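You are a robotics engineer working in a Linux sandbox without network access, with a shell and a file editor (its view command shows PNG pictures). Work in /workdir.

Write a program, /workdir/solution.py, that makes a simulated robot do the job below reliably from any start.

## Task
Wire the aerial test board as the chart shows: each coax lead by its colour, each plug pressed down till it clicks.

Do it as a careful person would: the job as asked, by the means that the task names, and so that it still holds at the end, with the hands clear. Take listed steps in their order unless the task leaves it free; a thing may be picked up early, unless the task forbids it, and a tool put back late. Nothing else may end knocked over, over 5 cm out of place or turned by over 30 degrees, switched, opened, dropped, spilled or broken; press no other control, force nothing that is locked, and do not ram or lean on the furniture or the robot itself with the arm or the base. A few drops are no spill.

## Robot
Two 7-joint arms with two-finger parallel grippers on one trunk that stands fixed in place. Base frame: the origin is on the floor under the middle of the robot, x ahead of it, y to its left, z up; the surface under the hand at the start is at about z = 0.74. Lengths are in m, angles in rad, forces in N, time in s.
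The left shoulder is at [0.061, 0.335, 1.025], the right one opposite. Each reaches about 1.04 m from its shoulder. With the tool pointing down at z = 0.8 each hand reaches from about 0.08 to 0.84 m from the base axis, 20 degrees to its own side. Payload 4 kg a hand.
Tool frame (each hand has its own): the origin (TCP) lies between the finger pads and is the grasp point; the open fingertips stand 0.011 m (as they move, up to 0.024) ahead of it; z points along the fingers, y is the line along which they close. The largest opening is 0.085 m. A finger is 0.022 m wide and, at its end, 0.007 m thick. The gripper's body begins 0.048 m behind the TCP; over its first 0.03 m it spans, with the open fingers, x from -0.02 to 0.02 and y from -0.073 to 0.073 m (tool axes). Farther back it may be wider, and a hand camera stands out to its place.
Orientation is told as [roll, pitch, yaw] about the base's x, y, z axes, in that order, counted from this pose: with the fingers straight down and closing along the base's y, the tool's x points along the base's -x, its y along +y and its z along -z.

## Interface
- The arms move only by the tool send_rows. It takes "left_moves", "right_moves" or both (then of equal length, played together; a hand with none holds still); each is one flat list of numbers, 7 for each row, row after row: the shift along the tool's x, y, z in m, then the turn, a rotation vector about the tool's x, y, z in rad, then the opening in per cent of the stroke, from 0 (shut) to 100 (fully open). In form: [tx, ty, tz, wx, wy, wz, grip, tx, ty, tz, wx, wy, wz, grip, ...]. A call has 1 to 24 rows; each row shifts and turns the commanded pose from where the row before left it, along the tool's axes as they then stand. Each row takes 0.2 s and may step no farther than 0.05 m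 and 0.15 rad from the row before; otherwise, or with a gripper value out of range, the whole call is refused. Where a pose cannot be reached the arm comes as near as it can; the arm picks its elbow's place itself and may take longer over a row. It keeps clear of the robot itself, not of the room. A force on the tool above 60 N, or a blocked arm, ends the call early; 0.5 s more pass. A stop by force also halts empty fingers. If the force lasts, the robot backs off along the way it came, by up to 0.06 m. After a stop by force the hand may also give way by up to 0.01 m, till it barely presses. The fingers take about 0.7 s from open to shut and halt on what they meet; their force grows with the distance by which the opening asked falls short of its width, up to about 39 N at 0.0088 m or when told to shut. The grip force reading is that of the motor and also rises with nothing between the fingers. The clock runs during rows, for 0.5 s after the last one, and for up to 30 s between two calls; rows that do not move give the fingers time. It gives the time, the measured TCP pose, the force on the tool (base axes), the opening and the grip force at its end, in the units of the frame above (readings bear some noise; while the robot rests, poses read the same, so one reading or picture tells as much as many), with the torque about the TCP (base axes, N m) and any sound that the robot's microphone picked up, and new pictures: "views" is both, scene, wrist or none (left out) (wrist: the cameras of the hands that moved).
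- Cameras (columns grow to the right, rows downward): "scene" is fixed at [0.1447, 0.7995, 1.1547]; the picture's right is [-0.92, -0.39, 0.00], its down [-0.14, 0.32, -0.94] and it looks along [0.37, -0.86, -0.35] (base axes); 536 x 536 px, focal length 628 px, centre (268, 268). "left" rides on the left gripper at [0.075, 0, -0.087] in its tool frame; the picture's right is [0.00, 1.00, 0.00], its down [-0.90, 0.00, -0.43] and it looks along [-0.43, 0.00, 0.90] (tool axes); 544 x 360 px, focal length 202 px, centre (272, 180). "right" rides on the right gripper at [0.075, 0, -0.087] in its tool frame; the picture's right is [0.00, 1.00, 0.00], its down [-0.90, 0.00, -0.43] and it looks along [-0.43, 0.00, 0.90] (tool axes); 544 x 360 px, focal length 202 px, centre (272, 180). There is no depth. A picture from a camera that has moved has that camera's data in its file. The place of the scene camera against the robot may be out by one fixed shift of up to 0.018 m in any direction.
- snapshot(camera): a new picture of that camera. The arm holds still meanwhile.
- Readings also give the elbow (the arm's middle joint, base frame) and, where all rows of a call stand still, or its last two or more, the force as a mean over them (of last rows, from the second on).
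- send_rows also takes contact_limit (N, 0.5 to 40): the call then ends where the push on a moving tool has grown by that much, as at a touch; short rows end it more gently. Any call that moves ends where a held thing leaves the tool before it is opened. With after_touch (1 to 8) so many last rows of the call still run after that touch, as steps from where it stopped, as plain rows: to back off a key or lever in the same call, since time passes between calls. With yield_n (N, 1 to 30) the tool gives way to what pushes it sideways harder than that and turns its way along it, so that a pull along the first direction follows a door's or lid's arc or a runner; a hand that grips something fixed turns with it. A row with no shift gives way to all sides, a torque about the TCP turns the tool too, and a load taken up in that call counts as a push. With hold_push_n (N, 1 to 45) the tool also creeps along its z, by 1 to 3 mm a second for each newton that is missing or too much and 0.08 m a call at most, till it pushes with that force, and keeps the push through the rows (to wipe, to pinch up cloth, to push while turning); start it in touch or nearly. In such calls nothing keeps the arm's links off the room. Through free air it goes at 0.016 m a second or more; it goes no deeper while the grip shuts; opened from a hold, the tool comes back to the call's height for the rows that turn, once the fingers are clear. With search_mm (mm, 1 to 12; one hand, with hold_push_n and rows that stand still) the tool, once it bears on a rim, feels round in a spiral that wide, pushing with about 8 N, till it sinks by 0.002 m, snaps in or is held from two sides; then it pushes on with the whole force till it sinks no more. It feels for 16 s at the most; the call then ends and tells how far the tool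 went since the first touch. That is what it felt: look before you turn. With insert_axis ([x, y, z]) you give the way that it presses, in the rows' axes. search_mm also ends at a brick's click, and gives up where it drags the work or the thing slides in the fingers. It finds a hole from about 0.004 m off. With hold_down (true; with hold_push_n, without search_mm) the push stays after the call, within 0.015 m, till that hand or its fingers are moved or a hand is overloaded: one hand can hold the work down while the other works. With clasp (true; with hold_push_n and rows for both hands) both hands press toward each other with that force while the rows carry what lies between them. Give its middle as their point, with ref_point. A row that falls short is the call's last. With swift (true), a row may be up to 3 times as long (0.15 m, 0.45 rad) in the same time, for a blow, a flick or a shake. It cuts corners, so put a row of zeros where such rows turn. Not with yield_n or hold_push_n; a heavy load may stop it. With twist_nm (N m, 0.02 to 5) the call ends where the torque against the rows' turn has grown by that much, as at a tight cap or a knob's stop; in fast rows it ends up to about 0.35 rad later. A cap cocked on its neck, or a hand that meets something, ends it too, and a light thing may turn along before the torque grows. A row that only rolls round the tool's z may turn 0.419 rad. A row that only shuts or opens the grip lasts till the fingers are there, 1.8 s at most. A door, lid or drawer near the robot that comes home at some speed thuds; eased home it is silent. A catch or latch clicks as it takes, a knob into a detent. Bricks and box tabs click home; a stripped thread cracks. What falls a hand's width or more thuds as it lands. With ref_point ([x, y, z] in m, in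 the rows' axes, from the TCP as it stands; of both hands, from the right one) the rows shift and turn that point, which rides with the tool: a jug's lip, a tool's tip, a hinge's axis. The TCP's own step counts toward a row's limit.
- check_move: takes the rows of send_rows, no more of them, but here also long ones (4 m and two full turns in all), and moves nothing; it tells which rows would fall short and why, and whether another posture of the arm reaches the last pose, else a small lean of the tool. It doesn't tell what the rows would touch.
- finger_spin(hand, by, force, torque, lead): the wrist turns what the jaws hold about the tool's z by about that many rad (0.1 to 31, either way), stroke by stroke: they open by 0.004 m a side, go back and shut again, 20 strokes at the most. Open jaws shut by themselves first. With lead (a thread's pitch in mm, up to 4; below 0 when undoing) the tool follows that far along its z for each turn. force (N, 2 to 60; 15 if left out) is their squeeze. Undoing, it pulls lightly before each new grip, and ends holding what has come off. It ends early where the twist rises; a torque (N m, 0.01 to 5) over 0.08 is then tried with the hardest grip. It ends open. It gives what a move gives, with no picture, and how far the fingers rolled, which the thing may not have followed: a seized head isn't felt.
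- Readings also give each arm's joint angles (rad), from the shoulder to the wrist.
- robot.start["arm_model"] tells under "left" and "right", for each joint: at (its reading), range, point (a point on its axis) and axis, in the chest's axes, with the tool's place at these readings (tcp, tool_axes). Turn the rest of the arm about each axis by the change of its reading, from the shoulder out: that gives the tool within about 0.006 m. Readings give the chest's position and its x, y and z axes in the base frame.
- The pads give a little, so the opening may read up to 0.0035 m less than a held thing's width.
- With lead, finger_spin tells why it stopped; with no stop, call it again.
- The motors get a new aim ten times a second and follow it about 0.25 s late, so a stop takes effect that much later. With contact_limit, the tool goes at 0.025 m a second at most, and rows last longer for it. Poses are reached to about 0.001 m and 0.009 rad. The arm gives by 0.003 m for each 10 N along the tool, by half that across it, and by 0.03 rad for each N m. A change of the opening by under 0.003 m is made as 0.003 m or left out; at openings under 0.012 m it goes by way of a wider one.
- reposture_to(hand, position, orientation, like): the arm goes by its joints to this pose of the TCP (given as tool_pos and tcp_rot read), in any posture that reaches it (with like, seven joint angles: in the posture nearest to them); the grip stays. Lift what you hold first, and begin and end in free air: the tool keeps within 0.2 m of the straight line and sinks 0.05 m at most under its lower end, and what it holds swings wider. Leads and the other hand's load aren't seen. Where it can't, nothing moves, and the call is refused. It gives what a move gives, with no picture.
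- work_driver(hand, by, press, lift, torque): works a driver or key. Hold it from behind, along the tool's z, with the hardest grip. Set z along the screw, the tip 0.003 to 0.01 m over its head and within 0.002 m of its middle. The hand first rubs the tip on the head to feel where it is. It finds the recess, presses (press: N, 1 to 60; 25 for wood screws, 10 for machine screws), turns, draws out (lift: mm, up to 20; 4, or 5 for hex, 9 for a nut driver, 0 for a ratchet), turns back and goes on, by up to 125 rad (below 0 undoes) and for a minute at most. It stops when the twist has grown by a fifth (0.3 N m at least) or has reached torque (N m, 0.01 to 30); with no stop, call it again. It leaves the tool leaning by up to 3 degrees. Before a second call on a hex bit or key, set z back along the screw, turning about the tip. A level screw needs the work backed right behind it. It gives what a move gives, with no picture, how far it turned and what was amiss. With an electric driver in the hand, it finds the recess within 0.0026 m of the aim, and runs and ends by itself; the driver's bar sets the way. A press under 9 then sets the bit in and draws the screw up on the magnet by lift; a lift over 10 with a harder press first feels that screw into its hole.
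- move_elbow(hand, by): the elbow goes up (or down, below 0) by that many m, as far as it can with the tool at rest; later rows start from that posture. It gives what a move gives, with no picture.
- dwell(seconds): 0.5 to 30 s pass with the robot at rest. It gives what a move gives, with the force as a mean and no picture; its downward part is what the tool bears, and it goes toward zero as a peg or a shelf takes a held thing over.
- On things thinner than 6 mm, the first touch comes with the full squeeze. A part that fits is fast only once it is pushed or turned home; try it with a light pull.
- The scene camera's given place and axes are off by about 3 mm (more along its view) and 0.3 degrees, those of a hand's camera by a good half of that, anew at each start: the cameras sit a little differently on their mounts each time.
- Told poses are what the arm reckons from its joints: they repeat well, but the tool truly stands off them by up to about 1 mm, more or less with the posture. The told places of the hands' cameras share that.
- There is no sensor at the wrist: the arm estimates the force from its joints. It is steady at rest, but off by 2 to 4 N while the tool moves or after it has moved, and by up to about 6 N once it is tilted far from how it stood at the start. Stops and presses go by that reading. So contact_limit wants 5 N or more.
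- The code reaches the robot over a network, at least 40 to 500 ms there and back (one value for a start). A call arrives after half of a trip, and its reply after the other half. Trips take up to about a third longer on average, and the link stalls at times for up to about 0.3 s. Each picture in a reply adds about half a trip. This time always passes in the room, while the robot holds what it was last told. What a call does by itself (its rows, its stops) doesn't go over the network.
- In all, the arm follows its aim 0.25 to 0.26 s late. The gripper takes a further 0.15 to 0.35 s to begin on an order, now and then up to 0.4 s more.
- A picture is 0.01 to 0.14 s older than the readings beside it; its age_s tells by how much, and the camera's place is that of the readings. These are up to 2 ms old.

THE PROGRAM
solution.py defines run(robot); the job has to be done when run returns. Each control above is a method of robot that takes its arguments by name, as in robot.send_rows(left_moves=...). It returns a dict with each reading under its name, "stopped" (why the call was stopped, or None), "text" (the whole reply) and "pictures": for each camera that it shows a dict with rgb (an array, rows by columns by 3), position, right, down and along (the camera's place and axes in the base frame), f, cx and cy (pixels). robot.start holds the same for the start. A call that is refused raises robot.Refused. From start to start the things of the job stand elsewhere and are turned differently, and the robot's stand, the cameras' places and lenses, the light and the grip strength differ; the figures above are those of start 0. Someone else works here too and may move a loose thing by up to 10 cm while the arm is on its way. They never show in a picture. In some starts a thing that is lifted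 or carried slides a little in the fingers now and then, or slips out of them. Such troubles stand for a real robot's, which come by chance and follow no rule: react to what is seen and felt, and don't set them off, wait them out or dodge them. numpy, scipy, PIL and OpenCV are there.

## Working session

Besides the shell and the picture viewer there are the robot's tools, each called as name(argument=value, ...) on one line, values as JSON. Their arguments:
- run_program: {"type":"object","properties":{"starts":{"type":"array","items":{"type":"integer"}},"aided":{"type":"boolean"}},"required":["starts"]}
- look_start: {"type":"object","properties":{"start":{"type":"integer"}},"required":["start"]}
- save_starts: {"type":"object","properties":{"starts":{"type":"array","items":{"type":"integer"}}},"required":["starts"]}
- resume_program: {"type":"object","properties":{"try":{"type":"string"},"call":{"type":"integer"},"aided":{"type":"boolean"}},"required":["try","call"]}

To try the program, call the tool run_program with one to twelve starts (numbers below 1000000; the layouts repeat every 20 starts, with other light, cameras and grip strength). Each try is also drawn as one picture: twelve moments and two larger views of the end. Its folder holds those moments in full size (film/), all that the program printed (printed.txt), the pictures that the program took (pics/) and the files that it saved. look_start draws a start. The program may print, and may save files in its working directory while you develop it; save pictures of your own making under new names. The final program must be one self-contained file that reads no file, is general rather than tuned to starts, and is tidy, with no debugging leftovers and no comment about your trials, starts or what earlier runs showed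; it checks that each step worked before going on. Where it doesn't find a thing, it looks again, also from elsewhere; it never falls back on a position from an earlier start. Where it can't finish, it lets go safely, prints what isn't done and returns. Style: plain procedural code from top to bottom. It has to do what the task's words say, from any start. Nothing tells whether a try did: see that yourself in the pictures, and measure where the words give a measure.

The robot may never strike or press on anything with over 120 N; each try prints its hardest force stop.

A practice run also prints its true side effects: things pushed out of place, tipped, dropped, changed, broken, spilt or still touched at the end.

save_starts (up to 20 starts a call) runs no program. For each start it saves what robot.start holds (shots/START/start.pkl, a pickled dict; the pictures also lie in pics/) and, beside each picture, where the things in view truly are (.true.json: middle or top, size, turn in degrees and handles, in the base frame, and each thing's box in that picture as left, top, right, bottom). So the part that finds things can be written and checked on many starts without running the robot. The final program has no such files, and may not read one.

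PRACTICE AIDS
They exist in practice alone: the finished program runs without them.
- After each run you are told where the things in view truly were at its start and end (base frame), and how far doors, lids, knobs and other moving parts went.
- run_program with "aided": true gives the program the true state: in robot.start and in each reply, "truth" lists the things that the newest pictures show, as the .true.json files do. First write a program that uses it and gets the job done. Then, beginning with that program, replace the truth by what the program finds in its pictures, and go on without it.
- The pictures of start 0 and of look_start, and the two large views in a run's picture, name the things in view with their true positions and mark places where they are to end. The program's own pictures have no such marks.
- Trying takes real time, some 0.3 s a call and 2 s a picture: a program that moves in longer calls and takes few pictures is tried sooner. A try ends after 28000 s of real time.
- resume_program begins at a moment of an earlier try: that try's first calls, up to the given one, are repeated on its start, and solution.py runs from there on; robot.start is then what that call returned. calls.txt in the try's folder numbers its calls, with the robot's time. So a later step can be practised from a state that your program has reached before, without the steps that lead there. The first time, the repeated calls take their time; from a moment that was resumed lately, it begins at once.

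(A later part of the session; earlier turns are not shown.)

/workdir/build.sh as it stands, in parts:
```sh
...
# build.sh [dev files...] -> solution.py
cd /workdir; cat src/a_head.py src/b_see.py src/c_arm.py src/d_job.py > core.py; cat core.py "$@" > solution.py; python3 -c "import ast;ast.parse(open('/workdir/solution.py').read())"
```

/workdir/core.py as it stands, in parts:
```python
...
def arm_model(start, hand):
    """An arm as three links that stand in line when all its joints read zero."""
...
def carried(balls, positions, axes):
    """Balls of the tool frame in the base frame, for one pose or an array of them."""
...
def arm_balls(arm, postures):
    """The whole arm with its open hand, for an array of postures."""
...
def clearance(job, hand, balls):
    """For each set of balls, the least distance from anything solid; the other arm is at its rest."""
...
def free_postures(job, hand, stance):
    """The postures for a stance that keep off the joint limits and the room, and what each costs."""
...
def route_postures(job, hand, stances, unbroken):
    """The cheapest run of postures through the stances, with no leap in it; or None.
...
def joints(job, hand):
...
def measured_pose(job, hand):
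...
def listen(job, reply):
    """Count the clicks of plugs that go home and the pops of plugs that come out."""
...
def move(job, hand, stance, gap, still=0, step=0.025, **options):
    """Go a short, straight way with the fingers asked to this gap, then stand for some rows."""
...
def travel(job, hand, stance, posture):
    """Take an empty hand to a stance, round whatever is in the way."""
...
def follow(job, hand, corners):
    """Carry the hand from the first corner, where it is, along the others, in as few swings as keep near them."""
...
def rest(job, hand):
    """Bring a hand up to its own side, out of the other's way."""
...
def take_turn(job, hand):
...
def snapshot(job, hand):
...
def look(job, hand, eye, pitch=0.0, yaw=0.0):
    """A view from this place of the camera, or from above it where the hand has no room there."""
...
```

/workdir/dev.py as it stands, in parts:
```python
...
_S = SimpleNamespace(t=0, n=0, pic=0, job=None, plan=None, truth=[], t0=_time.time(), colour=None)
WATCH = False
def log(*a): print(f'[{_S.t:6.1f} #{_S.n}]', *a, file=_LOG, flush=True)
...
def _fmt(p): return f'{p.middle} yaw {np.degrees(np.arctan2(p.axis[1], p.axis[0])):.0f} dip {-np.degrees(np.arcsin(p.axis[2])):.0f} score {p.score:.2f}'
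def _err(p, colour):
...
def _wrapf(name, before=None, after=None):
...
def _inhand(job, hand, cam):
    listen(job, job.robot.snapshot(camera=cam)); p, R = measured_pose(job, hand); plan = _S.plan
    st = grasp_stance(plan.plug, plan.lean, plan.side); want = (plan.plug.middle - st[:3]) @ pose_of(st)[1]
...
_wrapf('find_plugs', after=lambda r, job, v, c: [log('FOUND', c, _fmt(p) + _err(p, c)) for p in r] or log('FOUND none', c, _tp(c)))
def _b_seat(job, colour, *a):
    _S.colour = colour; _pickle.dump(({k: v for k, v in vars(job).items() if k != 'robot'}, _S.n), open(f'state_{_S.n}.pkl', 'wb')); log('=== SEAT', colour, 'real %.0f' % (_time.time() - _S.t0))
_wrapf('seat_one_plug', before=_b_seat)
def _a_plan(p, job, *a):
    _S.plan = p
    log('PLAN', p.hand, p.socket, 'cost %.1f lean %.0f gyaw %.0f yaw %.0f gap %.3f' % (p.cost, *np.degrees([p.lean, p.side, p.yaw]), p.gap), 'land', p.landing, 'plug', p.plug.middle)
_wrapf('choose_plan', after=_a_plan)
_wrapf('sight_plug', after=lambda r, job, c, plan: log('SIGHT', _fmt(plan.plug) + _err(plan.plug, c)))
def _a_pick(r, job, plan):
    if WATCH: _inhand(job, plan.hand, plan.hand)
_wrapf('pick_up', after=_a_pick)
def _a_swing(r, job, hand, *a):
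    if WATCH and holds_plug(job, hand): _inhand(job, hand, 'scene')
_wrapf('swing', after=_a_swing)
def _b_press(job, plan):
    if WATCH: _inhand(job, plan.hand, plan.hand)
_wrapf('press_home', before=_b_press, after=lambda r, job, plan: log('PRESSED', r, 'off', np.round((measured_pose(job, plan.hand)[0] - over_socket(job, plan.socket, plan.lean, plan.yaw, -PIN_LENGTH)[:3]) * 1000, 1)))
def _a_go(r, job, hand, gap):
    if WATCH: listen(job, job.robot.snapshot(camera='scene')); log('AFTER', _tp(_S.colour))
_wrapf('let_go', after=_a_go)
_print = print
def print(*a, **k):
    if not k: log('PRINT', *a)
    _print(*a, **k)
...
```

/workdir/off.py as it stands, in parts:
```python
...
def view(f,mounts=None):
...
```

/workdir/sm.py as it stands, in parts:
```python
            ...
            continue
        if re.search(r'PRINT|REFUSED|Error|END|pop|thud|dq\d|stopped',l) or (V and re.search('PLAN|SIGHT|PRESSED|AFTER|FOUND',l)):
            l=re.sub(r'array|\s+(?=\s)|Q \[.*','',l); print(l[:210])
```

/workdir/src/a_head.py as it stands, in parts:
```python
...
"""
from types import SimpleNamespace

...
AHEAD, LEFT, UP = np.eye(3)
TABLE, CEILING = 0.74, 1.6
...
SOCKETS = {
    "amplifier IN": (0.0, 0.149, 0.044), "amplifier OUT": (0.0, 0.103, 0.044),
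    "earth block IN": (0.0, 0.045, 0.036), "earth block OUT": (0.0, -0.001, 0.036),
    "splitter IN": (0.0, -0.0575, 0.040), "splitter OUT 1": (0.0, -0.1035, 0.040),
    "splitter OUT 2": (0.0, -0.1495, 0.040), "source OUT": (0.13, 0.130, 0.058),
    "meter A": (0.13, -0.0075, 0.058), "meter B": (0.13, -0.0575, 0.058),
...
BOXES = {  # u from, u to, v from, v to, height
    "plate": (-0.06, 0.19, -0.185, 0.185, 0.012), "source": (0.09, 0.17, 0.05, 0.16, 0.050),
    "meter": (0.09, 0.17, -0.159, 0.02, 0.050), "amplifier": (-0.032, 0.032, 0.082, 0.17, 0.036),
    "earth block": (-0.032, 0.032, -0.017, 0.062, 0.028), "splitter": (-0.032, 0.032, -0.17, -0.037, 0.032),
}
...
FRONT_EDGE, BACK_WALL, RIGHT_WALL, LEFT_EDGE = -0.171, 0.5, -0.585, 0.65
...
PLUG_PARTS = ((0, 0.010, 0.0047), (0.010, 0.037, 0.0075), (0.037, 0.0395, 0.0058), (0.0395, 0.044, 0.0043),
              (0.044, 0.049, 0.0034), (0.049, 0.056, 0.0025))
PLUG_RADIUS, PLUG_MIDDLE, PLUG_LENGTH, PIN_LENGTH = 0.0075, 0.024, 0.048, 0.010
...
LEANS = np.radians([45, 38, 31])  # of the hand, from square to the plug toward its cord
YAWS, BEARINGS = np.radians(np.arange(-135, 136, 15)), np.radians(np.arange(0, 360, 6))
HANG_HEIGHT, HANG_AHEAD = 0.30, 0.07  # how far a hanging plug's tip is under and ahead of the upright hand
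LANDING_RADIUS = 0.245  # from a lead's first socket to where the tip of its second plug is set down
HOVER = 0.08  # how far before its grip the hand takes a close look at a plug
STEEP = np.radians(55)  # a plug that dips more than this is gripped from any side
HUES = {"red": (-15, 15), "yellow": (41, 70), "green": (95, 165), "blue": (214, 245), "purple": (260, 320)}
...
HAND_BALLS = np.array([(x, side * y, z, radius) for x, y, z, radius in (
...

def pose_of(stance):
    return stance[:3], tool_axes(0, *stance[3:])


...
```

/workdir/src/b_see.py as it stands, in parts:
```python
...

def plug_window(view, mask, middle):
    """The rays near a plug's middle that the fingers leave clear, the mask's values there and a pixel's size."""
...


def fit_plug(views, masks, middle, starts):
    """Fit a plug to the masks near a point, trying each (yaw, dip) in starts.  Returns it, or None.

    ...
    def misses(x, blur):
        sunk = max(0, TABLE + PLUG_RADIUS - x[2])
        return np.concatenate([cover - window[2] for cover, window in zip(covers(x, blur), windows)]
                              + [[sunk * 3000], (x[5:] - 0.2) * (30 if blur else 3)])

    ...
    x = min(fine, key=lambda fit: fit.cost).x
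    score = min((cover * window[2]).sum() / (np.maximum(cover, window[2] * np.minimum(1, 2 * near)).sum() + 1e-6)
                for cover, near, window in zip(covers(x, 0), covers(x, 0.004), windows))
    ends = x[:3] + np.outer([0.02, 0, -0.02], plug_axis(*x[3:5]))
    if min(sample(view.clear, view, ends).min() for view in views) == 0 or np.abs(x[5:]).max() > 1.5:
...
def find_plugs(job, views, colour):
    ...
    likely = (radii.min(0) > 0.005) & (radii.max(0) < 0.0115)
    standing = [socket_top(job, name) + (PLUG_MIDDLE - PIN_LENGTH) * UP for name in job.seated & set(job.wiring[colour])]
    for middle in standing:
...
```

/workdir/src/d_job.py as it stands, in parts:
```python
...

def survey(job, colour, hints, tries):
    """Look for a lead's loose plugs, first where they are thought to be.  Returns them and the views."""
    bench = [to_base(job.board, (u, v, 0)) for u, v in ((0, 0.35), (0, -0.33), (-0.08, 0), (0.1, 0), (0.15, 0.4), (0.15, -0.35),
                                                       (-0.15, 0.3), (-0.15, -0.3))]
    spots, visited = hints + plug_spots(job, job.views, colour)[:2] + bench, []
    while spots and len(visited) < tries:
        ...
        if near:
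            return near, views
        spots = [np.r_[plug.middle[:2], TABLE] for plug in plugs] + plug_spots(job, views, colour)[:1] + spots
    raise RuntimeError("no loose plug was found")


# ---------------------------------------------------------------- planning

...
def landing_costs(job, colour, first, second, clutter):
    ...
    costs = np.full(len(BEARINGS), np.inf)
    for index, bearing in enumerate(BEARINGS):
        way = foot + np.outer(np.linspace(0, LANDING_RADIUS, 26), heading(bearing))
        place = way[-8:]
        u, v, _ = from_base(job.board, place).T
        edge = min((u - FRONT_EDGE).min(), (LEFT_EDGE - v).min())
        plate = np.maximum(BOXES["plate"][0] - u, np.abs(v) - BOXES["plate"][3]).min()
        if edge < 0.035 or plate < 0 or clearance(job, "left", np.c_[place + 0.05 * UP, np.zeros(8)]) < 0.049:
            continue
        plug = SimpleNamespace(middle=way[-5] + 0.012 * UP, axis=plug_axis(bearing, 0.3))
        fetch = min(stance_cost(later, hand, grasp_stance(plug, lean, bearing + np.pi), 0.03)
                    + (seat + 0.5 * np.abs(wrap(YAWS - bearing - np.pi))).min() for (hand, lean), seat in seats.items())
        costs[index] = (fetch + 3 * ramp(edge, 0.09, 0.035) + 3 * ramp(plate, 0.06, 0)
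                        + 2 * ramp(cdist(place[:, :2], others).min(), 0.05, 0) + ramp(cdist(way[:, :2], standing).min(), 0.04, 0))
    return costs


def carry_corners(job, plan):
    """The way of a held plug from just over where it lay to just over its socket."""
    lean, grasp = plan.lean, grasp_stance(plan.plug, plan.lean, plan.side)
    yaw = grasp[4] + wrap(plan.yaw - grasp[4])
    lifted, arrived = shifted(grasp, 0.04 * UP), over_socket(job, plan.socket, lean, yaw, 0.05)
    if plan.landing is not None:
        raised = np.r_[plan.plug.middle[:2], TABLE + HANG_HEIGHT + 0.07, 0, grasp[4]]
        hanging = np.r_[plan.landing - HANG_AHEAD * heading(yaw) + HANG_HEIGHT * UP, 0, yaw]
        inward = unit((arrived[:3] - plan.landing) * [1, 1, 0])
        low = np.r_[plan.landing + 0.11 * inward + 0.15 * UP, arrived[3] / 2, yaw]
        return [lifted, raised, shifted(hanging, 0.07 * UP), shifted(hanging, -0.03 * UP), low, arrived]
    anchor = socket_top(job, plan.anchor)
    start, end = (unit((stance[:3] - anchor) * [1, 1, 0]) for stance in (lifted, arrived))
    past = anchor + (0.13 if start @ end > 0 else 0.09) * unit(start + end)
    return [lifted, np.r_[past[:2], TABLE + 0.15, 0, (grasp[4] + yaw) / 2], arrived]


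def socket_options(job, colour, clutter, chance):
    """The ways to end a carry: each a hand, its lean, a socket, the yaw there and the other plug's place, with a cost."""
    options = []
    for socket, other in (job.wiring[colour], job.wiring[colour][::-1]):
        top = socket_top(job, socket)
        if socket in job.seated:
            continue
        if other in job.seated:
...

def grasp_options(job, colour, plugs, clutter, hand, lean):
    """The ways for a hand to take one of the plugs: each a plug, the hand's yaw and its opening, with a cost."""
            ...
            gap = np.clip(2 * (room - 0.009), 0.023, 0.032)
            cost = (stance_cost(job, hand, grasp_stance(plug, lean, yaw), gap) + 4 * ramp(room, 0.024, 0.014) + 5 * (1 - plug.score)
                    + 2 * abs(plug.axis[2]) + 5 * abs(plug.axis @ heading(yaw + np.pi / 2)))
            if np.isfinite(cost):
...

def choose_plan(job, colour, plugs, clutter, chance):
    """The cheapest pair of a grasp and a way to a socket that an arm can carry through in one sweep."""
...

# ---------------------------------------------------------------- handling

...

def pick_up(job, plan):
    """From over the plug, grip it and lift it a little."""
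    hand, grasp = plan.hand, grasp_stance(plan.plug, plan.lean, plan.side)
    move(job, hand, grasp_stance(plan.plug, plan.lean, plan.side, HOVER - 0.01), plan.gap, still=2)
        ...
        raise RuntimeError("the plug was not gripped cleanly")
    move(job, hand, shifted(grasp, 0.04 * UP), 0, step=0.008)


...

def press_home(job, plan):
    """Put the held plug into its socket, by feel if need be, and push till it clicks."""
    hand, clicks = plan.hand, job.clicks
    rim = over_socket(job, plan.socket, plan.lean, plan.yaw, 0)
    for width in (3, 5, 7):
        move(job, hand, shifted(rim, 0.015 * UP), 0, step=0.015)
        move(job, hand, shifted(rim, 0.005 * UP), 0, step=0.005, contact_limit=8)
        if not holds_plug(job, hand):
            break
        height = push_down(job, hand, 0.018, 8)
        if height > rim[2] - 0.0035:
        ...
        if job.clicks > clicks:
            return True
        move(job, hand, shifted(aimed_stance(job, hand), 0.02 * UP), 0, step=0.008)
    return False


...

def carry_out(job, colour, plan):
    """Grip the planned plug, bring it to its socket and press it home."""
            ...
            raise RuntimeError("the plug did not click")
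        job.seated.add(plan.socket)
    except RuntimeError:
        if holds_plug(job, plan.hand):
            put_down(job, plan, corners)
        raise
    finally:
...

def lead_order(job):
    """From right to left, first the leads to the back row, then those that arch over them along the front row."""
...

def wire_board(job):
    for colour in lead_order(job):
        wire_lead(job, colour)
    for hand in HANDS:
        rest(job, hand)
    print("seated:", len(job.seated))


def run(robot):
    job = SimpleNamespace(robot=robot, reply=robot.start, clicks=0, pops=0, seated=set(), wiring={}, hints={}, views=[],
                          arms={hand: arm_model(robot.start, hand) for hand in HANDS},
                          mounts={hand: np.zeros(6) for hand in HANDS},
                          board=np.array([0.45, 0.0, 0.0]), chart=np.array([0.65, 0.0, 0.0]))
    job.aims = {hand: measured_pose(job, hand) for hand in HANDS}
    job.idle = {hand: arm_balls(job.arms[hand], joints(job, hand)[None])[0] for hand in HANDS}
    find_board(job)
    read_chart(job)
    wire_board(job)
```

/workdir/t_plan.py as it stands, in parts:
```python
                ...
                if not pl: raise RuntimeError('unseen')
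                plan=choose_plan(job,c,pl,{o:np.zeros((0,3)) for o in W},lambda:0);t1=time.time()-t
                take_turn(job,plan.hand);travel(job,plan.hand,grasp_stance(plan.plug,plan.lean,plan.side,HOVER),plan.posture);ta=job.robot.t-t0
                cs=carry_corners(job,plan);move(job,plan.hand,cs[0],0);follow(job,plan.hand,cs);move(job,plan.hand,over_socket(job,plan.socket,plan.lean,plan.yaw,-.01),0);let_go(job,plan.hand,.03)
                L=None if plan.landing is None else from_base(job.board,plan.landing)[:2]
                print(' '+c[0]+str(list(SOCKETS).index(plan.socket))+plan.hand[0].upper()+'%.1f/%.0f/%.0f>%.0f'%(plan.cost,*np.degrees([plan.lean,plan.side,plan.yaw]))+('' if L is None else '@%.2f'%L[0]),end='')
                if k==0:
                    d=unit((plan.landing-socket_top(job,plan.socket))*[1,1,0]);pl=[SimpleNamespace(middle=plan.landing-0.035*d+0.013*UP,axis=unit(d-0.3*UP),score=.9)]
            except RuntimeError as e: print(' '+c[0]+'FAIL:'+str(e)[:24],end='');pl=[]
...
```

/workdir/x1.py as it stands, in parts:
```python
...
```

```bash
cd /workdir; python3 - <<'E'
def sub(f,a,b):
    s=open(f).read(); assert s.count(a)==1,(f,a,s.count(a)); open(f,'w').write(s.replace(a,b))
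def cut(f,a,b,new):
    s=open(f).read(); i,j=s.index(a),(s.index(b) if b else len(s)); assert i<j; open(f,'w').write(s[:i]+new+s[j:])
B='src/b_see.py';D='src/d_job.py'
sub(B,"def plug_window(",'''def resting_height(dip):
    """The height of a plug's middle when it touches the table."""
    return TABLE + max((PLUG_MIDDLE - end) * np.sin(dip) + part[2] * abs(np.cos(dip)) for part in PLUG_PARTS[:2] for end in part[:2])


def plug_window(''')
sub(B,"sunk = max(0, TABLE + PLUG_RADIUS - x[2])","sunk = max(0, resting_height(x[4]) - x[2])")
sub(B,"[[sunk * 3000]","[[sunk * 10000]")
sub(B,"""    score = min((cover * window[2]).sum() / (np.maximum(cover, window[2] * np.minimum(1, 2 * near)).sum() + 1e-6)
                for cover, near, window in zip(covers(x, 0), covers(x, 0.004), windows))
""","""    score = min(overlap(cover, near, window[2]) for cover, near, window in zip(covers(x, 0), covers(x, 0.004), windows))
""")
sub(B,"def fit_plug(",'''def overlap(cover, near, mask):
    """The share that a plug's cover and the mask near it have in common."""
    return (cover * mask).sum() / (np.maximum(cover, mask * np.minimum(1, 2 * near)).sum() + 1e-6)


def plug_shift(view, colour, middle, axis):
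    """How far toward its tip a plug stands from where it is expected, and its score there."""
    ways, mask, size = plug_window(view, lead_mask(view, colour), middle)
    shifts = np.arange(-0.012, 0.0121, 0.0005)
    scores = [overlap(*(plug_cover(middle + shift * axis, axis, view.eye, ways, blur, 0.2 * size) for blur in (0.55 * size, 0.004)), mask)
              for shift in shifts]
    return shifts[np.argmax(scores)], max(scores)


def fit_plug(''')
sub(B,"[socket_top(job, name) + (PLUG_MIDDLE - PIN_LENGTH) * UP for name in job.seated &","[seated_middle(job, name) for name in job.seated &")
sub('src/a_head.py',"def pose_of(","""def seated_middle(job, name):
    return socket_top(job, name) + (PLUG_MIDDLE - PIN_LENGTH) * UP


def pose_of(""")
sub('src/a_head.py',"YAWS, BEARINGS","SLIGHT_LEANS = np.radians([20, 8, -4])  # these serve only to move a plug to a better place\nYAWS, BEARINGS")
sub('src/a_head.py',"LANDING_RADIUS = 0.245  # from a lead's first socket to where the tip of its second plug is set down\n",
 "LANDING_RADIUS, RESTING_RADIUS = 0.245, 0.18  # from the first socket: where the second plug is set down, and where the cord draws it\n")
cut(D,"    for index, bearing in enumerate(BEARINGS):","def grasp_options(",'''    for index, bearing in enumerate(BEARINGS):
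        way = foot + np.outer(np.linspace(0, LANDING_RADIUS, 26), heading(bearing))
        place = way[-9:]
        u, v, _ = from_base(job.board, place).T
        edge = min((u - FRONT_EDGE).min(), (LEFT_EDGE - v).min())
        plate = np.maximum(BOXES["plate"][0] - u, np.abs(v) - BOXES["plate"][3]).min()
        if edge < 0.035 or plate < 0 or clearance(job, "left", np.c_[place + 0.05 * UP, np.zeros(len(place))]) < 0.049:
            continue
        plug = SimpleNamespace(middle=foot + RESTING_RADIUS * heading(bearing) + 0.012 * UP, axis=plug_axis(bearing, 0.3))
        fetch = min(stance_cost(later, hand, grasp_stance(plug, lean, bearing + np.pi), 0.03)
                    + (seat + 0.5 * np.abs(wrap(YAWS - bearing - np.pi))).min() for (hand, lean), seat in seats.items())
        costs[index] = (fetch + 3 * ramp(edge, 0.09, 0.035) + 3 * ramp(plate, 0.06, 0)
                        + 2 * ramp(cdist(place[:, :2], others).min(), 0.05, 0) + ramp(cdist(way[:, :2], standing).min(), 0.04, 0))
    return costs


def carry_corners(job, plan):
    """The way of a held plug from just over where it lay to just over its goal."""
    grasp = grasp_stance(plan.plug, plan.lean, plan.side)
    yaw = grasp[4] + wrap(plan.goal[4] - grasp[4])
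    lifted, arrived = shifted(grasp, 0.04 * UP), shifted(np.r_[plan.goal[:4], yaw], 0.05 * UP)
    if plan.landing is not None:
        raised = np.r_[plan.plug.middle[:2], TABLE + HANG_HEIGHT + 0.07, 0, grasp[4]]
        hanging = np.r_[plan.landing - HANG_AHEAD * heading(yaw) + HANG_HEIGHT * UP, 0, yaw]
        inward = unit((arrived[:3] - plan.landing) * [1, 1, 0])
        low = np.r_[plan.landing + 0.11 * inward + 0.15 * UP, arrived[3] / 2, yaw]
        return [lifted, raised, shifted(hanging, 0.07 * UP), shifted(hanging, -0.03 * UP), low, arrived]
    anchor = socket_top(job, plan.anchor)
    start, end = (unit((stance[:3] - anchor) * [1, 1, 0]) for stance in (lifted, arrived))
    past = anchor + (0.13 if start @ end > 0 else 0.09) * unit(start + end)
    return [lifted, np.r_[past[:2], TABLE + 0.15, 0, (grasp[4] + yaw) / 2], arrived]


def socket_goals(job, colour, clutter, chance):
    """The ways to end a carry on a socket's rim: each a hand, its lean and stance and the other plug's place, with a cost."""
    goals = []
    for socket, other in (job.wiring[colour], job.wiring[colour][::-1]):
        top = socket_top(job, socket)
        if socket in job.seated:
            continue
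        if other in job.seated:
            toward = socket_top(job, other) - top
            cords, landings = cord_costs(np.arctan2(toward[1], toward[0])), [None] * len(YAWS)
        else:
            table = cord_costs(BEARINGS) + landing_costs(job, colour, socket, other, clutter) + [chance() for _ in BEARINGS]
            cords = table.min(1)
            landings = [np.r_[top[:2], TABLE] + LANDING_RADIUS * heading(bearing) for bearing in BEARINGS[table.argmin(1)]]
        goals += [dict(cost=cost, hand=hand, lean=lean, goal=over_socket(job, socket, lean, yaw, 0), socket=socket, anchor=other, landing=landing)
                  for hand in HANDS for lean in LEANS
                  for yaw, cost, landing in zip(YAWS, seat_costs(job, hand, lean, socket) + cords, landings) if np.isfinite(cost)]
    return goals


def table_goals(job, colour, clutter):
    """The ways to end a carry on the table, at places where a plug is easy to take."""
    others = np.vstack([points[:, :2] for other, points in clutter.items() if other != colour] + [(9, 9)])
    side = np.sign(sum(SOCKETS[name][1] for name in job.wiring[colour]) + 0.1)
    goals = []
    for u in (-0.09, -0.04, 0.01):
        for v in (0.29, 0.37, 0.45, -0.29, -0.37, -0.45):
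            tip = to_base(job.board, (u, v, PLUG_RADIUS))
            cost = (stance_cost(job, side_of(tip), holding(LEANS[0], tip, 0, 0), 0.03) + (v * side < 0)
                    + 2 * ramp(cdist([tip[:2] + (0.03, 0)], others).min(), 0.07, 0.02))
            goals += [dict(cost=cost + abs(lean - SLIGHT_LEANS[1]), hand=hand, lean=lean, goal=holding(lean, tip, 0, 0), socket=None,
                           landing=np.r_[(tip + 0.17 * AHEAD)[:2], TABLE])
                      for hand in HANDS for lean in np.r_[LEANS, SLIGHT_LEANS] if np.isfinite(cost)]
    return goals


''')
cut(D,"def choose_plan(","# ---------------------------------------------------------------- handling",'''def choose_plan(job, colour, plugs, goals, clutter, chance):
    """The cheapest pair of a grasp and a goal that an arm can carry through in one sweep, or None."""
    grasps = {key: grasp_options(job, colour, plugs, clutter, *key) for key in {(goal["hand"], goal["lean"]) for goal in goals}}
    plans = [SimpleNamespace(**{**grasp, **goal, "cost": grasp["cost"] + goal["cost"] + 0.5 * abs(wrap(goal["goal"][4] - grasp["side"])) + chance()})
             for goal in goals for grasp in grasps[goal["hand"], goal["lean"]]]
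    for plan in sorted(plans, key=lambda plan: plan.cost)[:150]:
        corners = [grasp_stance(plan.plug, plan.lean, plan.side, away) for away in (HOVER, 0)] + carry_corners(job, plan)
        body = np.array([carried(HAND_BALLS, *pose_of(stance)) for stance in route(corners[2:])])
        if clearance(job, plan.hand, body).min() < 0.015:
            continue
        postures = route_postures(job, plan.hand, route(corners + [shifted(corners[-1], -0.06 * UP)], 0.04), False)
        if postures is not None:
            plan.posture = postures[0]
            return plan
    return None


''')
sub(D,'''            cost = (stance_cost(job, hand, grasp_stance(plug, lean, yaw), gap) + 4''','''            cost = (stance_cost(job, hand, grasp_stance(plug, lean, yaw), gap)
                    + stance_cost(job, hand, grasp_stance(plug, lean, yaw, HOVER), gap) / 2 + 4''')
sub(D,'''    move(job, hand, shifted(grasp, 0.04 * UP), 0, step=0.008)
''','''    move(job, hand, shifted(grasp, 0.04 * UP), 0, step=0.008)
''')
sub(D,'''def pick_up(job, plan):
    """From over the plug, grip it and lift it a little."""
''','''def pick_up(job, plan, source):
    """From over the plug, grip it and lift it a little: off the table, or out of the source socket."""
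''')
sub(D,'''    move(job, hand, shifted(grasp, 0.04 * UP), 0, step=0.008)
''','''    pops = job.pops
    move(job, hand, shifted(grasp, 0.04 * UP), 0, step=0.008)
    if source and (job.pops > pops or holds_plug(job, hand)):
        job.pops = pops
        job.seated.remove(source)
        job.raised.pop(source, None)
    if not holds_plug(job, hand):
        raise RuntimeError("the plug slipped out of the fingers")


def slide_in_hand(job, colour, plan):
    """How far the held plug has slid toward its tip."""
    view, (position, axes) = snapshot(job, plan.hand), measured_pose(job, plan.hand)
    upright = holding(plan.lean, np.zeros(3), np.pi / 2, 0)
    into_hand = axes @ pose_of(upright)[1].T
    shift, score = plug_shift(view, colour, position + into_hand @ (PLUG_MIDDLE * UP - upright[:3]), into_hand @ -UP)
    if score < 0.4 or not -0.005 < shift < 0.008:
        raise RuntimeError("the plug does not sit rightly in the fingers")
    return shift
''')
sub(D,"def press_home(job, plan):","def press_home(job, colour, plan):")
sub(D,'''    rim = over_socket(job, plan.socket, plan.lean, plan.yaw, 0)
    for width in (3, 5, 7):
        move(job, hand, shifted(rim, 0.015 * UP), 0, step=0.015)
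        move(job, hand, shifted(rim, 0.005 * UP), 0, step=0.005, contact_limit=8)
        if not holds_plug(job, hand):
            break
''','''    for width in (3, 5, 8):
        move(job, hand, shifted(plan.goal, 0.018 * UP), 0, step=0.015)
        rim = shifted(plan.goal, slide_in_hand(job, colour, plan) * UP)
        move(job, hand, shifted(rim, 0.005 * UP), 0, step=0.005, contact_limit=8)
''')
sub(D,'''            return True
        move(job, hand, shifted(aimed_stance(job, hand), 0.02 * UP), 0, step=0.008)
    return False
''','''            job.seated.add(plan.socket)
            return
        move(job, hand, shifted(aimed_stance(job, hand), 0.02 * UP), 0, step=0.008)
    raise RuntimeError("the plug did not click")
''')
cut(D,"def carry_out(","def lead_order(",'''def carry_out(job, colour, plan, source=None):
    """Go to the planned plug, grip it, bring it to its goal and leave it there."""
    take_turn(job, plan.hand)
    travel(job, plan.hand, grasp_stance(plan.plug, plan.lean, plan.side, HOVER), plan.posture)
    if source is None:
        job.hints[colour] = [np.r_[plan.plug.middle[:2], TABLE]]
        sight_plug(job, colour, plan)
    corners = carry_corners(job, plan)
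    try:
        pick_up(job, plan, source)
        follow(job, plan.hand, corners)
        if plan.landing is not None:
            job.hints[colour] = [np.r_[(0.75 * plan.landing + 0.25 * plan.goal[:3])[:2], TABLE]]
        if plan.socket:
            press_home(job, colour, plan)
        else:
            move(job, plan.hand, shifted(plan.goal, 0.002 * UP), 0, contact_limit=8)
    except RuntimeError:
        if holds_plug(job, plan.hand):
            put_down(job, plan, corners)
        job.hints[colour] = [np.r_[job.aims[plan.hand][0][:2], TABLE]] + job.hints.get(colour, [])
        raise
    finally:
        let_go(job, plan.hand, plan.gap)


def seat_again(job, colour, name, clutter, chance):
    """Draw the plug out of a socket and seat it afresh; a loose second plug is set down anew on the way."""
    plug = SimpleNamespace(middle=seated_middle(job, name) + job.raised.get(name, 0) * UP, axis=-UP, score=1.0)
    without = SimpleNamespace(**{**vars(job), "seated": job.seated - {name}})
    plan = choose_plan(without, colour, [plug], socket_goals(without, colour, clutter, chance), clutter, chance)
    if plan is None:
        raise RuntimeError(f"no hand can take the plug in {name}")
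    carry_out(job, colour, plan, name)


def advance_lead(job, colour, chance):
    """Seat one more plug of a lead, or else bring the lead into a better place for it."""
    anchors = [name for name in job.wiring[colour] if name in job.seated]
    for name in anchors:
        if name in job.raised:
            return seat_again(job, colour, name, {}, chance)
    plugs, clutter = survey(job, colour, 4 if anchors else 10)
    plan = plugs and choose_plan(job, colour, plugs, socket_goals(job, colour, clutter, chance), clutter, chance)
    if not plan and anchors:
        return seat_again(job, colour, anchors[0], clutter, chance)
    if not plugs:
        raise RuntimeError("no loose plug was found")
    plan = plan or choose_plan(job, colour, plugs, table_goals(job, colour, clutter), clutter, chance)
    if not plan:
        raise RuntimeError("no hand can take a plug")
    carry_out(job, colour, plan)


def check_sockets(job):
    """Look at the seated plugs from the front, and note those that are gone or stand too high."""
    job.pops = 0
    views = []
    for u, v, height, pitch in ((-0.15, 0.13, 0.17, -0.3), (-0.15, -0.13, 0.17, -0.3), (-0.03, 0, 0.36, 0)):
        eye = to_base(job.board, (u, v, height))
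        try:
            views.append(look(job, side_of(eye), eye, pitch, job.board[2]))
        except RuntimeError as trouble:
            print(f"checking the sockets: {trouble}")
    for colour, ends in job.wiring.items():
        for name in job.seated.intersection(ends):
            fits = [plug_shift(view, colour, seated_middle(job, name), -UP) for view in views]
            shifts = [shift for shift, score in fits[:2] if score > 0.6]
            if shifts and max(shifts) < -0.003:
                job.raised[name] = -max(shifts)
            elif all(score < 0.45 for _, score in fits) and any(socket_pixel(view, socket_top(job, name)) is not None for view in views):
                job.seated.remove(name)


def unwired(job, colour):
    return [name for name in job.wiring[colour] if name not in job.seated or name in job.raised]


def wire_lead(job, colour, dice):
    for attempt in range(7):
        if job.pops:
            check_sockets(job)
        if not unwired(job, colour):
            return
        try:
            advance_lead(job, colour, lambda: 0.7 * max(0, attempt - 1) * dice.random())
        except RuntimeError as trouble:
            print(f"{colour} lead: {trouble}")


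''')
cut(D,"def wire_board(",None,'''def wire_board(job):
    dice = np.random.default_rng(0)
    for _ in range(3):
        for colour in lead_order(job):
            wire_lead(job, colour, dice)
        check_sockets(job)
        if not any(unwired(job, colour) for colour in job.wiring):
            return


def run(robot):
    job = SimpleNamespace(robot=robot, reply=robot.start, clicks=0, pops=0, seated=set(), raised={}, wiring={}, hints={}, views=[],
                          arms={hand: arm_model(robot.start, hand) for hand in HANDS},
                          mounts={hand: np.zeros(6) for hand in HANDS},
                          board=np.array([0.45, 0.0, 0.0]), chart=np.array([0.65, 0.0, 0.0]))
    job.aims = {hand: measured_pose(job, hand) for hand in HANDS}
    job.idle = {hand: arm_balls(job.arms[hand], joints(job, hand)[None])[0] for hand in HANDS}
    try:
        find_board(job)
        read_chart(job)
        wire_board(job)
        for hand in HANDS:
            rest(job, hand)
    except RuntimeError as trouble:
        print(f"stopped: {trouble}")
    missing = [f"{colour} to {name}" for colour in job.wiring for name in unwired(job, colour)]
    if missing or not job.wiring:
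        print("not done:", ", ".join(missing) or "no lead is wired")
    else:
        print("done: all leads are wired as the chart shows, and every plug has clicked")
''')
sub(D,'''def survey(job, colour, hints, tries):
    """Look for a lead's loose plugs, first where they are thought to be.  Returns them and the views."""''','''def survey(job, colour, tries):
    """Look for a lead's loose plugs, first where they are thought to be.  Returns them and what lies on the table there."""''')
sub(D,"spots, visited = hints + plug_spots","spots, visited = job.hints.get(colour, []) + plug_spots")
sub(D,"            return near, views\n","            return near, {other: table_clutter(job, views[1], other) for other in HUES}\n")
sub(D,'''    raise RuntimeError("no loose plug was found")


# ----''','''    return [], {}


# ----''')
# dev
cut('dev.py',"def _b_seat(","_print = print",'''def _b_seat(job, colour, *a):
    _S.colour = colour; _pickle.dump(({k: v[-4:] if k == 'views' else v for k, v in vars(job).items() if k != 'robot'}, _S.n), open(f'state_{_S.n}.pkl', 'wb')); log('=== SEAT', colour, 'real %.0f' % (_time.time() - _S.t0))
_wrapf('advance_lead', before=_b_seat)
def _a_plan(p, job, *a):
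    _S.plan = p
    if not p: return log('PLAN NONE')
    log('PLAN', p.hand, p.socket, 'cost %.1f lean %.0f gyaw %.0f yaw %.0f gap %.3f' % (p.cost, *np.degrees([p.lean, p.side, p.goal[4]]), p.gap), 'land', p.landing if p.landing is None else p.landing[:2], 'plug', p.plug.middle)
_wrapf('choose_plan', after=_a_plan)
_wrapf('seat_again', before=lambda job, c, n, *a: log('AGAIN', c, n))
_wrapf('sight_plug', after=lambda r, job, c, plan: log('SIGHT', _fmt(plan.plug) + _err(plan.plug, c)))
def _a_pick(r, job, plan, src):
    if WATCH: _inhand(job, plan.hand, plan.hand)
_wrapf('pick_up', after=_a_pick)
def _a_swing(r, job, hand, *a):
    if WATCH > 1 and holds_plug(job, hand): _inhand(job, hand, 'scene')
_wrapf('swing', after=_a_swing)
def _a_slide(r, job, c, plan): log('SLIDE %.1f' % (r * 1000)); _inhand(job, plan.hand, None)
_wrapf('slide_in_hand', after=_a_slide)
_wrapf('plug_shift', after=lambda r, v, c, m, a: log('shift', c, m, np.round(r, 4)))
for _n in ('feel_for_hole', 'rock_in'): _wrapf(_n, before=lambda *a, n=_n: log(n.upper(), a[2:]))
_wrapf('press_home', after=lambda r, job, c, plan: log('PRESSED off', np.round((measured_pose(job, plan.hand)[0] - plan.goal[:3]) * 1000 + [0, 0, 10], 1)))
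_wrapf('check_sockets', after=lambda r, job: log('CHECKED', len(job.seated), job.raised))
''')
sub('dev.py',"    listen(job, job.robot.snapshot(camera=cam)); p, R","    cam and listen(job, job.robot.snapshot(camera=cam)); p, R")
sub('dev.py',"    wire_board(job)\n","    job.raised = getattr(job, 'raised', {}); wire_board(job); [rest(job, h) for h in HANDS]; print('left', [unwired(job, c) for c in job.wiring])\n")
sub('t_plan.py',"choose_plan(job,c,pl,{o:np.zeros((0,3)) for o in W},lambda:0);","choose_plan(job,c,pl,socket_goals(job,c,{},lambda:0),{},lambda:0) or choose_plan(job,c,pl,table_goals(job,c,{}),{},lambda:0)\n                if not plan or not plan.socket: raise RuntimeError('relay %s'%(plan and (plan.hand,round(plan.lean,2))))\n                ")
sub('t_plan.py',"over_socket(job,plan.socket,plan.lean,plan.yaw,-.01)","plan.goal")
sub('t_plan.py',"plan.side,plan.yaw","plan.side,plan.goal[4]")
sub('t_plan.py',"0.035*d+0.013","0.065*d+0.013")
sub('sm.py',"PRINT|REFUSED","PRINT|AGAIN|NONE|ROCK|CHECKED|REFUSED")
sub('sm.py',"|stopped'","'")
sub('sm.py',"|AFTER|","|FEEL|SLIDE|")
E
./build.sh; python3 t_plan.py 0 7 12; cat > t_a.py <<'E'
from t_plan import *
import glob
for f in ['runs/012_start1/state_405.pkl']+sorted(glob.glob('runs/012_start0/state_*.pkl'),key=lambda f:int(f.split('_')[-1][:-4])):
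    st,n=pickle.load(open(f,'rb'));job=SimpleNamespace(raised={},**st)
    if 'start1' in f:
        pl=[SimpleNamespace(middle=np.array(m),axis=heading(np.radians(y)),score=.9) for m,y in (([.58,.316,.7475],-140),([.609,.299,.7475],-165))]
        print(choose_plan(job,'green',pl,socket_goals(job,'green',{},lambda:0),{},lambda:0));print(choose_plan(job,'green',pl,table_goals(job,'green',{}),{},lambda:0))
    elif 'source OUT' in job.seated:
        name='source OUT';plug = SimpleNamespace(middle=seated_middle(job, name), axis=-UP, score=1.0);job.seated=job.seated-{name}
        t=time.time();print(f,choose_plan(job,'yellow',[plug],socket_goals(job,'yellow',{},lambda:0),{},lambda:0),time.time()-t);break
E
python3 t_a.py
```

```text
 0 [ 0.471 -0.086] p6R1.3/38/25>-45@0.00 p9R2.2/45/90>105 b5R2.3/38/-3>-45@-0.08 b8R2.4/45/72>-60 y7L0.7/45/6>30@0.01 y2R1.2/45/-60>-45 r1L1.5/38/-24>0@-0.00 r4L2.4/38/-90>0 g0L3.4/31/33>15@-0.05 g3L2.3/38/-78>0 T297
 7 [ 0.521 -0.035] p6R0.6/45/-33>-30@0.00 p9R2.1/45/90>120 b5R2.7/38/-1>-30@-0.08 b8R2.4/45/72>-60namespace(cost=np.float64(4.111839383009466), plug=namespace(middle=array([0.58 , 0.316, 0.748]), axis=array([-0.766, -0.643,  0.   ]), score=0.9), side=np.float64(0.698131700797732), gap=np.float64(0.032), hand='left', lean=np.float64(0.6632251157578453), goal=array([ 0.433,  0.127,  0.819, -0.908, -2.356]), socket='amplifier IN', anchor='earth block OUT', landing=array([0.343, 0.346, 0.74 ]), posture=array([-0.402,  1.263, -0.847,  0.734, -2.815, -1.824, -0.847]))
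namespace(cost=np.float64(0.6308996938995757), plug=namespace(middle=array([0.609, 0.299, 0.748]), axis=array([-0.966, -0.259,  0.   ]), score=0.9), side=np.float64(0.2617993877991497), gap=np.float64(0.032), hand='left', lean=np.float64(0.13962634015954636), goal=array([0.351, 0.254, 0.766, 0.14 , 0.   ]), socket=None, landing=array([0.499, 0.254, 0.74 ]), posture=array([-0.357,  0.984, -0.857,  1.237,  0.632,  1.332,  2.405]))
runs/012_start0/state_606.pkl None 4.243829250335693Traceback (most recent call last):
  File "/workdir/t_plan.py", line 40, in <module>
    if not plan or not plan.socket: raise RuntimeError('relay %s'%(plan and (plan.hand,round(plan.lean,2))))
                                                       ~~~~~~~~~~^^~~~~~~~~~~~~~~~~~~~~~~~~~~~~~~~~~~~~~~~~
TypeError: not all arguments converted during string formatting
```

```bash
cd /workdir; sed -i "s/'relay %s'%(plan and (plan.hand,round(plan.lean,2)))/'relay '+str(plan and (plan.hand,round(plan.lean,2)))/" t_plan.py; cat > t_a.py <<'E'
from t_plan import *
st,n=pickle.load(open('runs/012_start0/state_606.pkl','rb'));job=SimpleNamespace(raised={},**st)
name='source OUT';plug = SimpleNamespace(middle=seated_middle(job, name), axis=-UP, score=1.0);job.seated=job.seated-{name}
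goals=socket_goals(job,'yellow',{},lambda:0);print(len(goals),job.seated,job.chart)
grasps = {key: grasp_options(job, 'yellow', [plug], {}, *key) for key in {(goal["hand"], goal["lean"]) for goal in goals}}
print({k:len(v) for k,v in grasps.items()})
plans = [SimpleNamespace(**{**grasp, **goal, "cost": grasp["cost"] + goal["cost"] + 0.5 * abs(wrap(goal["goal"][4] - grasp["side"]))}) for goal in goals for grasp in grasps[goal["hand"], goal["lean"]]]
for plan in sorted(plans, key=lambda plan: plan.cost)[:3]:
        corners = [grasp_stance(plan.plug, plan.lean, plan.side, away) for away in (HOVER, 0)] + carry_corners(job, plan)
        body = np.array([carried(HAND_BALLS, *pose_of(stance)) for stance in route(corners[2:])])
        print(plan.hand,plan.socket,np.array(corners),clearance(job, plan.hand, body).min())
        print([len(free_postures(job,plan.hand,s)[0]) for s in route(corners,0.04)]);break
E
python3 t_a.py; python3 t_plan.py 7
```

```text
62 {'splitter OUT 1', 'meter A'} [ 0.683 -0.069 -0.019]
{('right', np.float64(0.5410520681182421)): 5, ('right', np.float64(0.7853981633974483)): 12, ('left', np.float64(0.5410520681182421)): 9, ('left', np.float64(0.7853981633974483)): 14, ('right', np.float64(0.6632251157578453)): 12, ('left', np.float64(0.6632251157578453)): 14}
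left source OUT [[ 0.536  0.007  0.883 -0.785  0.524]
 [ 0.585  0.035  0.826 -0.785  0.524]
 [ 0.585  0.035  0.866 -0.785  0.524]
 [ 0.601  0.045  1.11   0.     0.524]
 [ 0.417  0.222  1.11   0.     0.524]
 [ 0.417  0.222  1.01   0.     0.524]
 [ 0.526  0.158  0.89  -0.393  0.524]
 [ 0.585  0.035  0.886 -0.785  0.524]] 0.07602152954766511
[66, 72, 74, 82, 82, 78, 90, 116, 112, 110, 107, 95, 0, 61, 65, 67, 80, 88, 87, 86, 92, 100, 108, 110, 117, 116, 104, 104, 94, 80, 74, 74]

 7 [ 0.521 -0.035] p6R0.6/45/-33>-30@0.00 p9R2.1/45/90>120 b5R2.7/38/-1>-30@-0.08 b8R2.4/45/72>-60 yFAIL:relay ('left', np.float6 yFAIL:unseen r1L1.9/38/35>0@-0.00 r4L2.4/38/-90>0 g0L3.8/31/-35>15@-0.05 g3L2.3/38/-78>0 T237
```

```bash
cd /workdir; cat > ed.py <<'E'
def sub(f,a,b):
    s=open(f).read(); assert s.count(a)==1,(f,a,s.count(a)); open(f,'w').write(s.replace(a,b))
def cut(f,a,b,new):
    s=open(f).read(); i,j=s.index(a),(s.index(b) if b else len(s)); assert i<j; open(f,'w').write(s[:i]+new+s[j:])
A,B,C,D=('src/'+x for x in('a_head.py','b_see.py','c_arm.py','d_job.py'))
E
python3 - <<'E'
from ed import *
sub(D,"TABLE + HANG_HEIGHT + 0.07, 0, grasp[4]]","TABLE + HANG_HEIGHT + 0.07, plan.tilt, grasp[4]]")
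sub(D,"HANG_HEIGHT * UP, 0, yaw]","HANG_HEIGHT * UP, plan.tilt, yaw]")
cut(D,"    for plan in sorted(plans,","# ---------------------------------------------------------------- handling",'''    for plan, tilt in product(sorted(plans, key=lambda plan: plan.cost)[:100], (0, -0.4)):
        plan.tilt = tilt
        corners = [grasp_stance(plan.plug, plan.lean, plan.side, away) for away in (HOVER, 0)] + carry_corners(job, plan)
        body = np.array([carried(HAND_BALLS, *pose_of(stance)) for stance in route(corners[2:])])
        if clearance(job, plan.hand, body).min() < 0.015:
            continue
        postures = route_postures(job, plan.hand, route(corners + [shifted(corners[-1], -0.06 * UP)], 0.04), False)
        if postures is not None:
            plan.posture = postures[0]
            return plan
    return None


''')
sub(A,"from types import","from itertools import product\nfrom types import")
sub('dev.py',"'cost %.1f lean","'tilt', p.tilt, 'cost %.1f lean")
E
./build.sh; python3 t_plan.py 7; echo "WATCH = 1" > x1.py; cat >> x1.py <<'E'
_sv=survey
def survey(job,colour,tries):
    r=_sv(job,colour,tries)
    if not r[0]:
        _S.miss=getattr(_S,'miss',0)+1
        if _S.miss>3: raise SystemExit
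    return r
E
./build.sh dev.py x1.py
```

```text
 7 [ 0.521 -0.035] p6R0.6/45/-33>-30@0.00 p9R2.1/45/90>120 b5R2.7/38/-1>-30@-0.08 b8R2.4/45/72>-60 yFAIL:relay ('left', np.float6 yFAIL:unseen r1L1.9/38/35>0@-0.00 r4L2.4/38/-90>0 g0L3.3/38/-35>-60@0.20 g3L2.9/38/-144>0 T238
```

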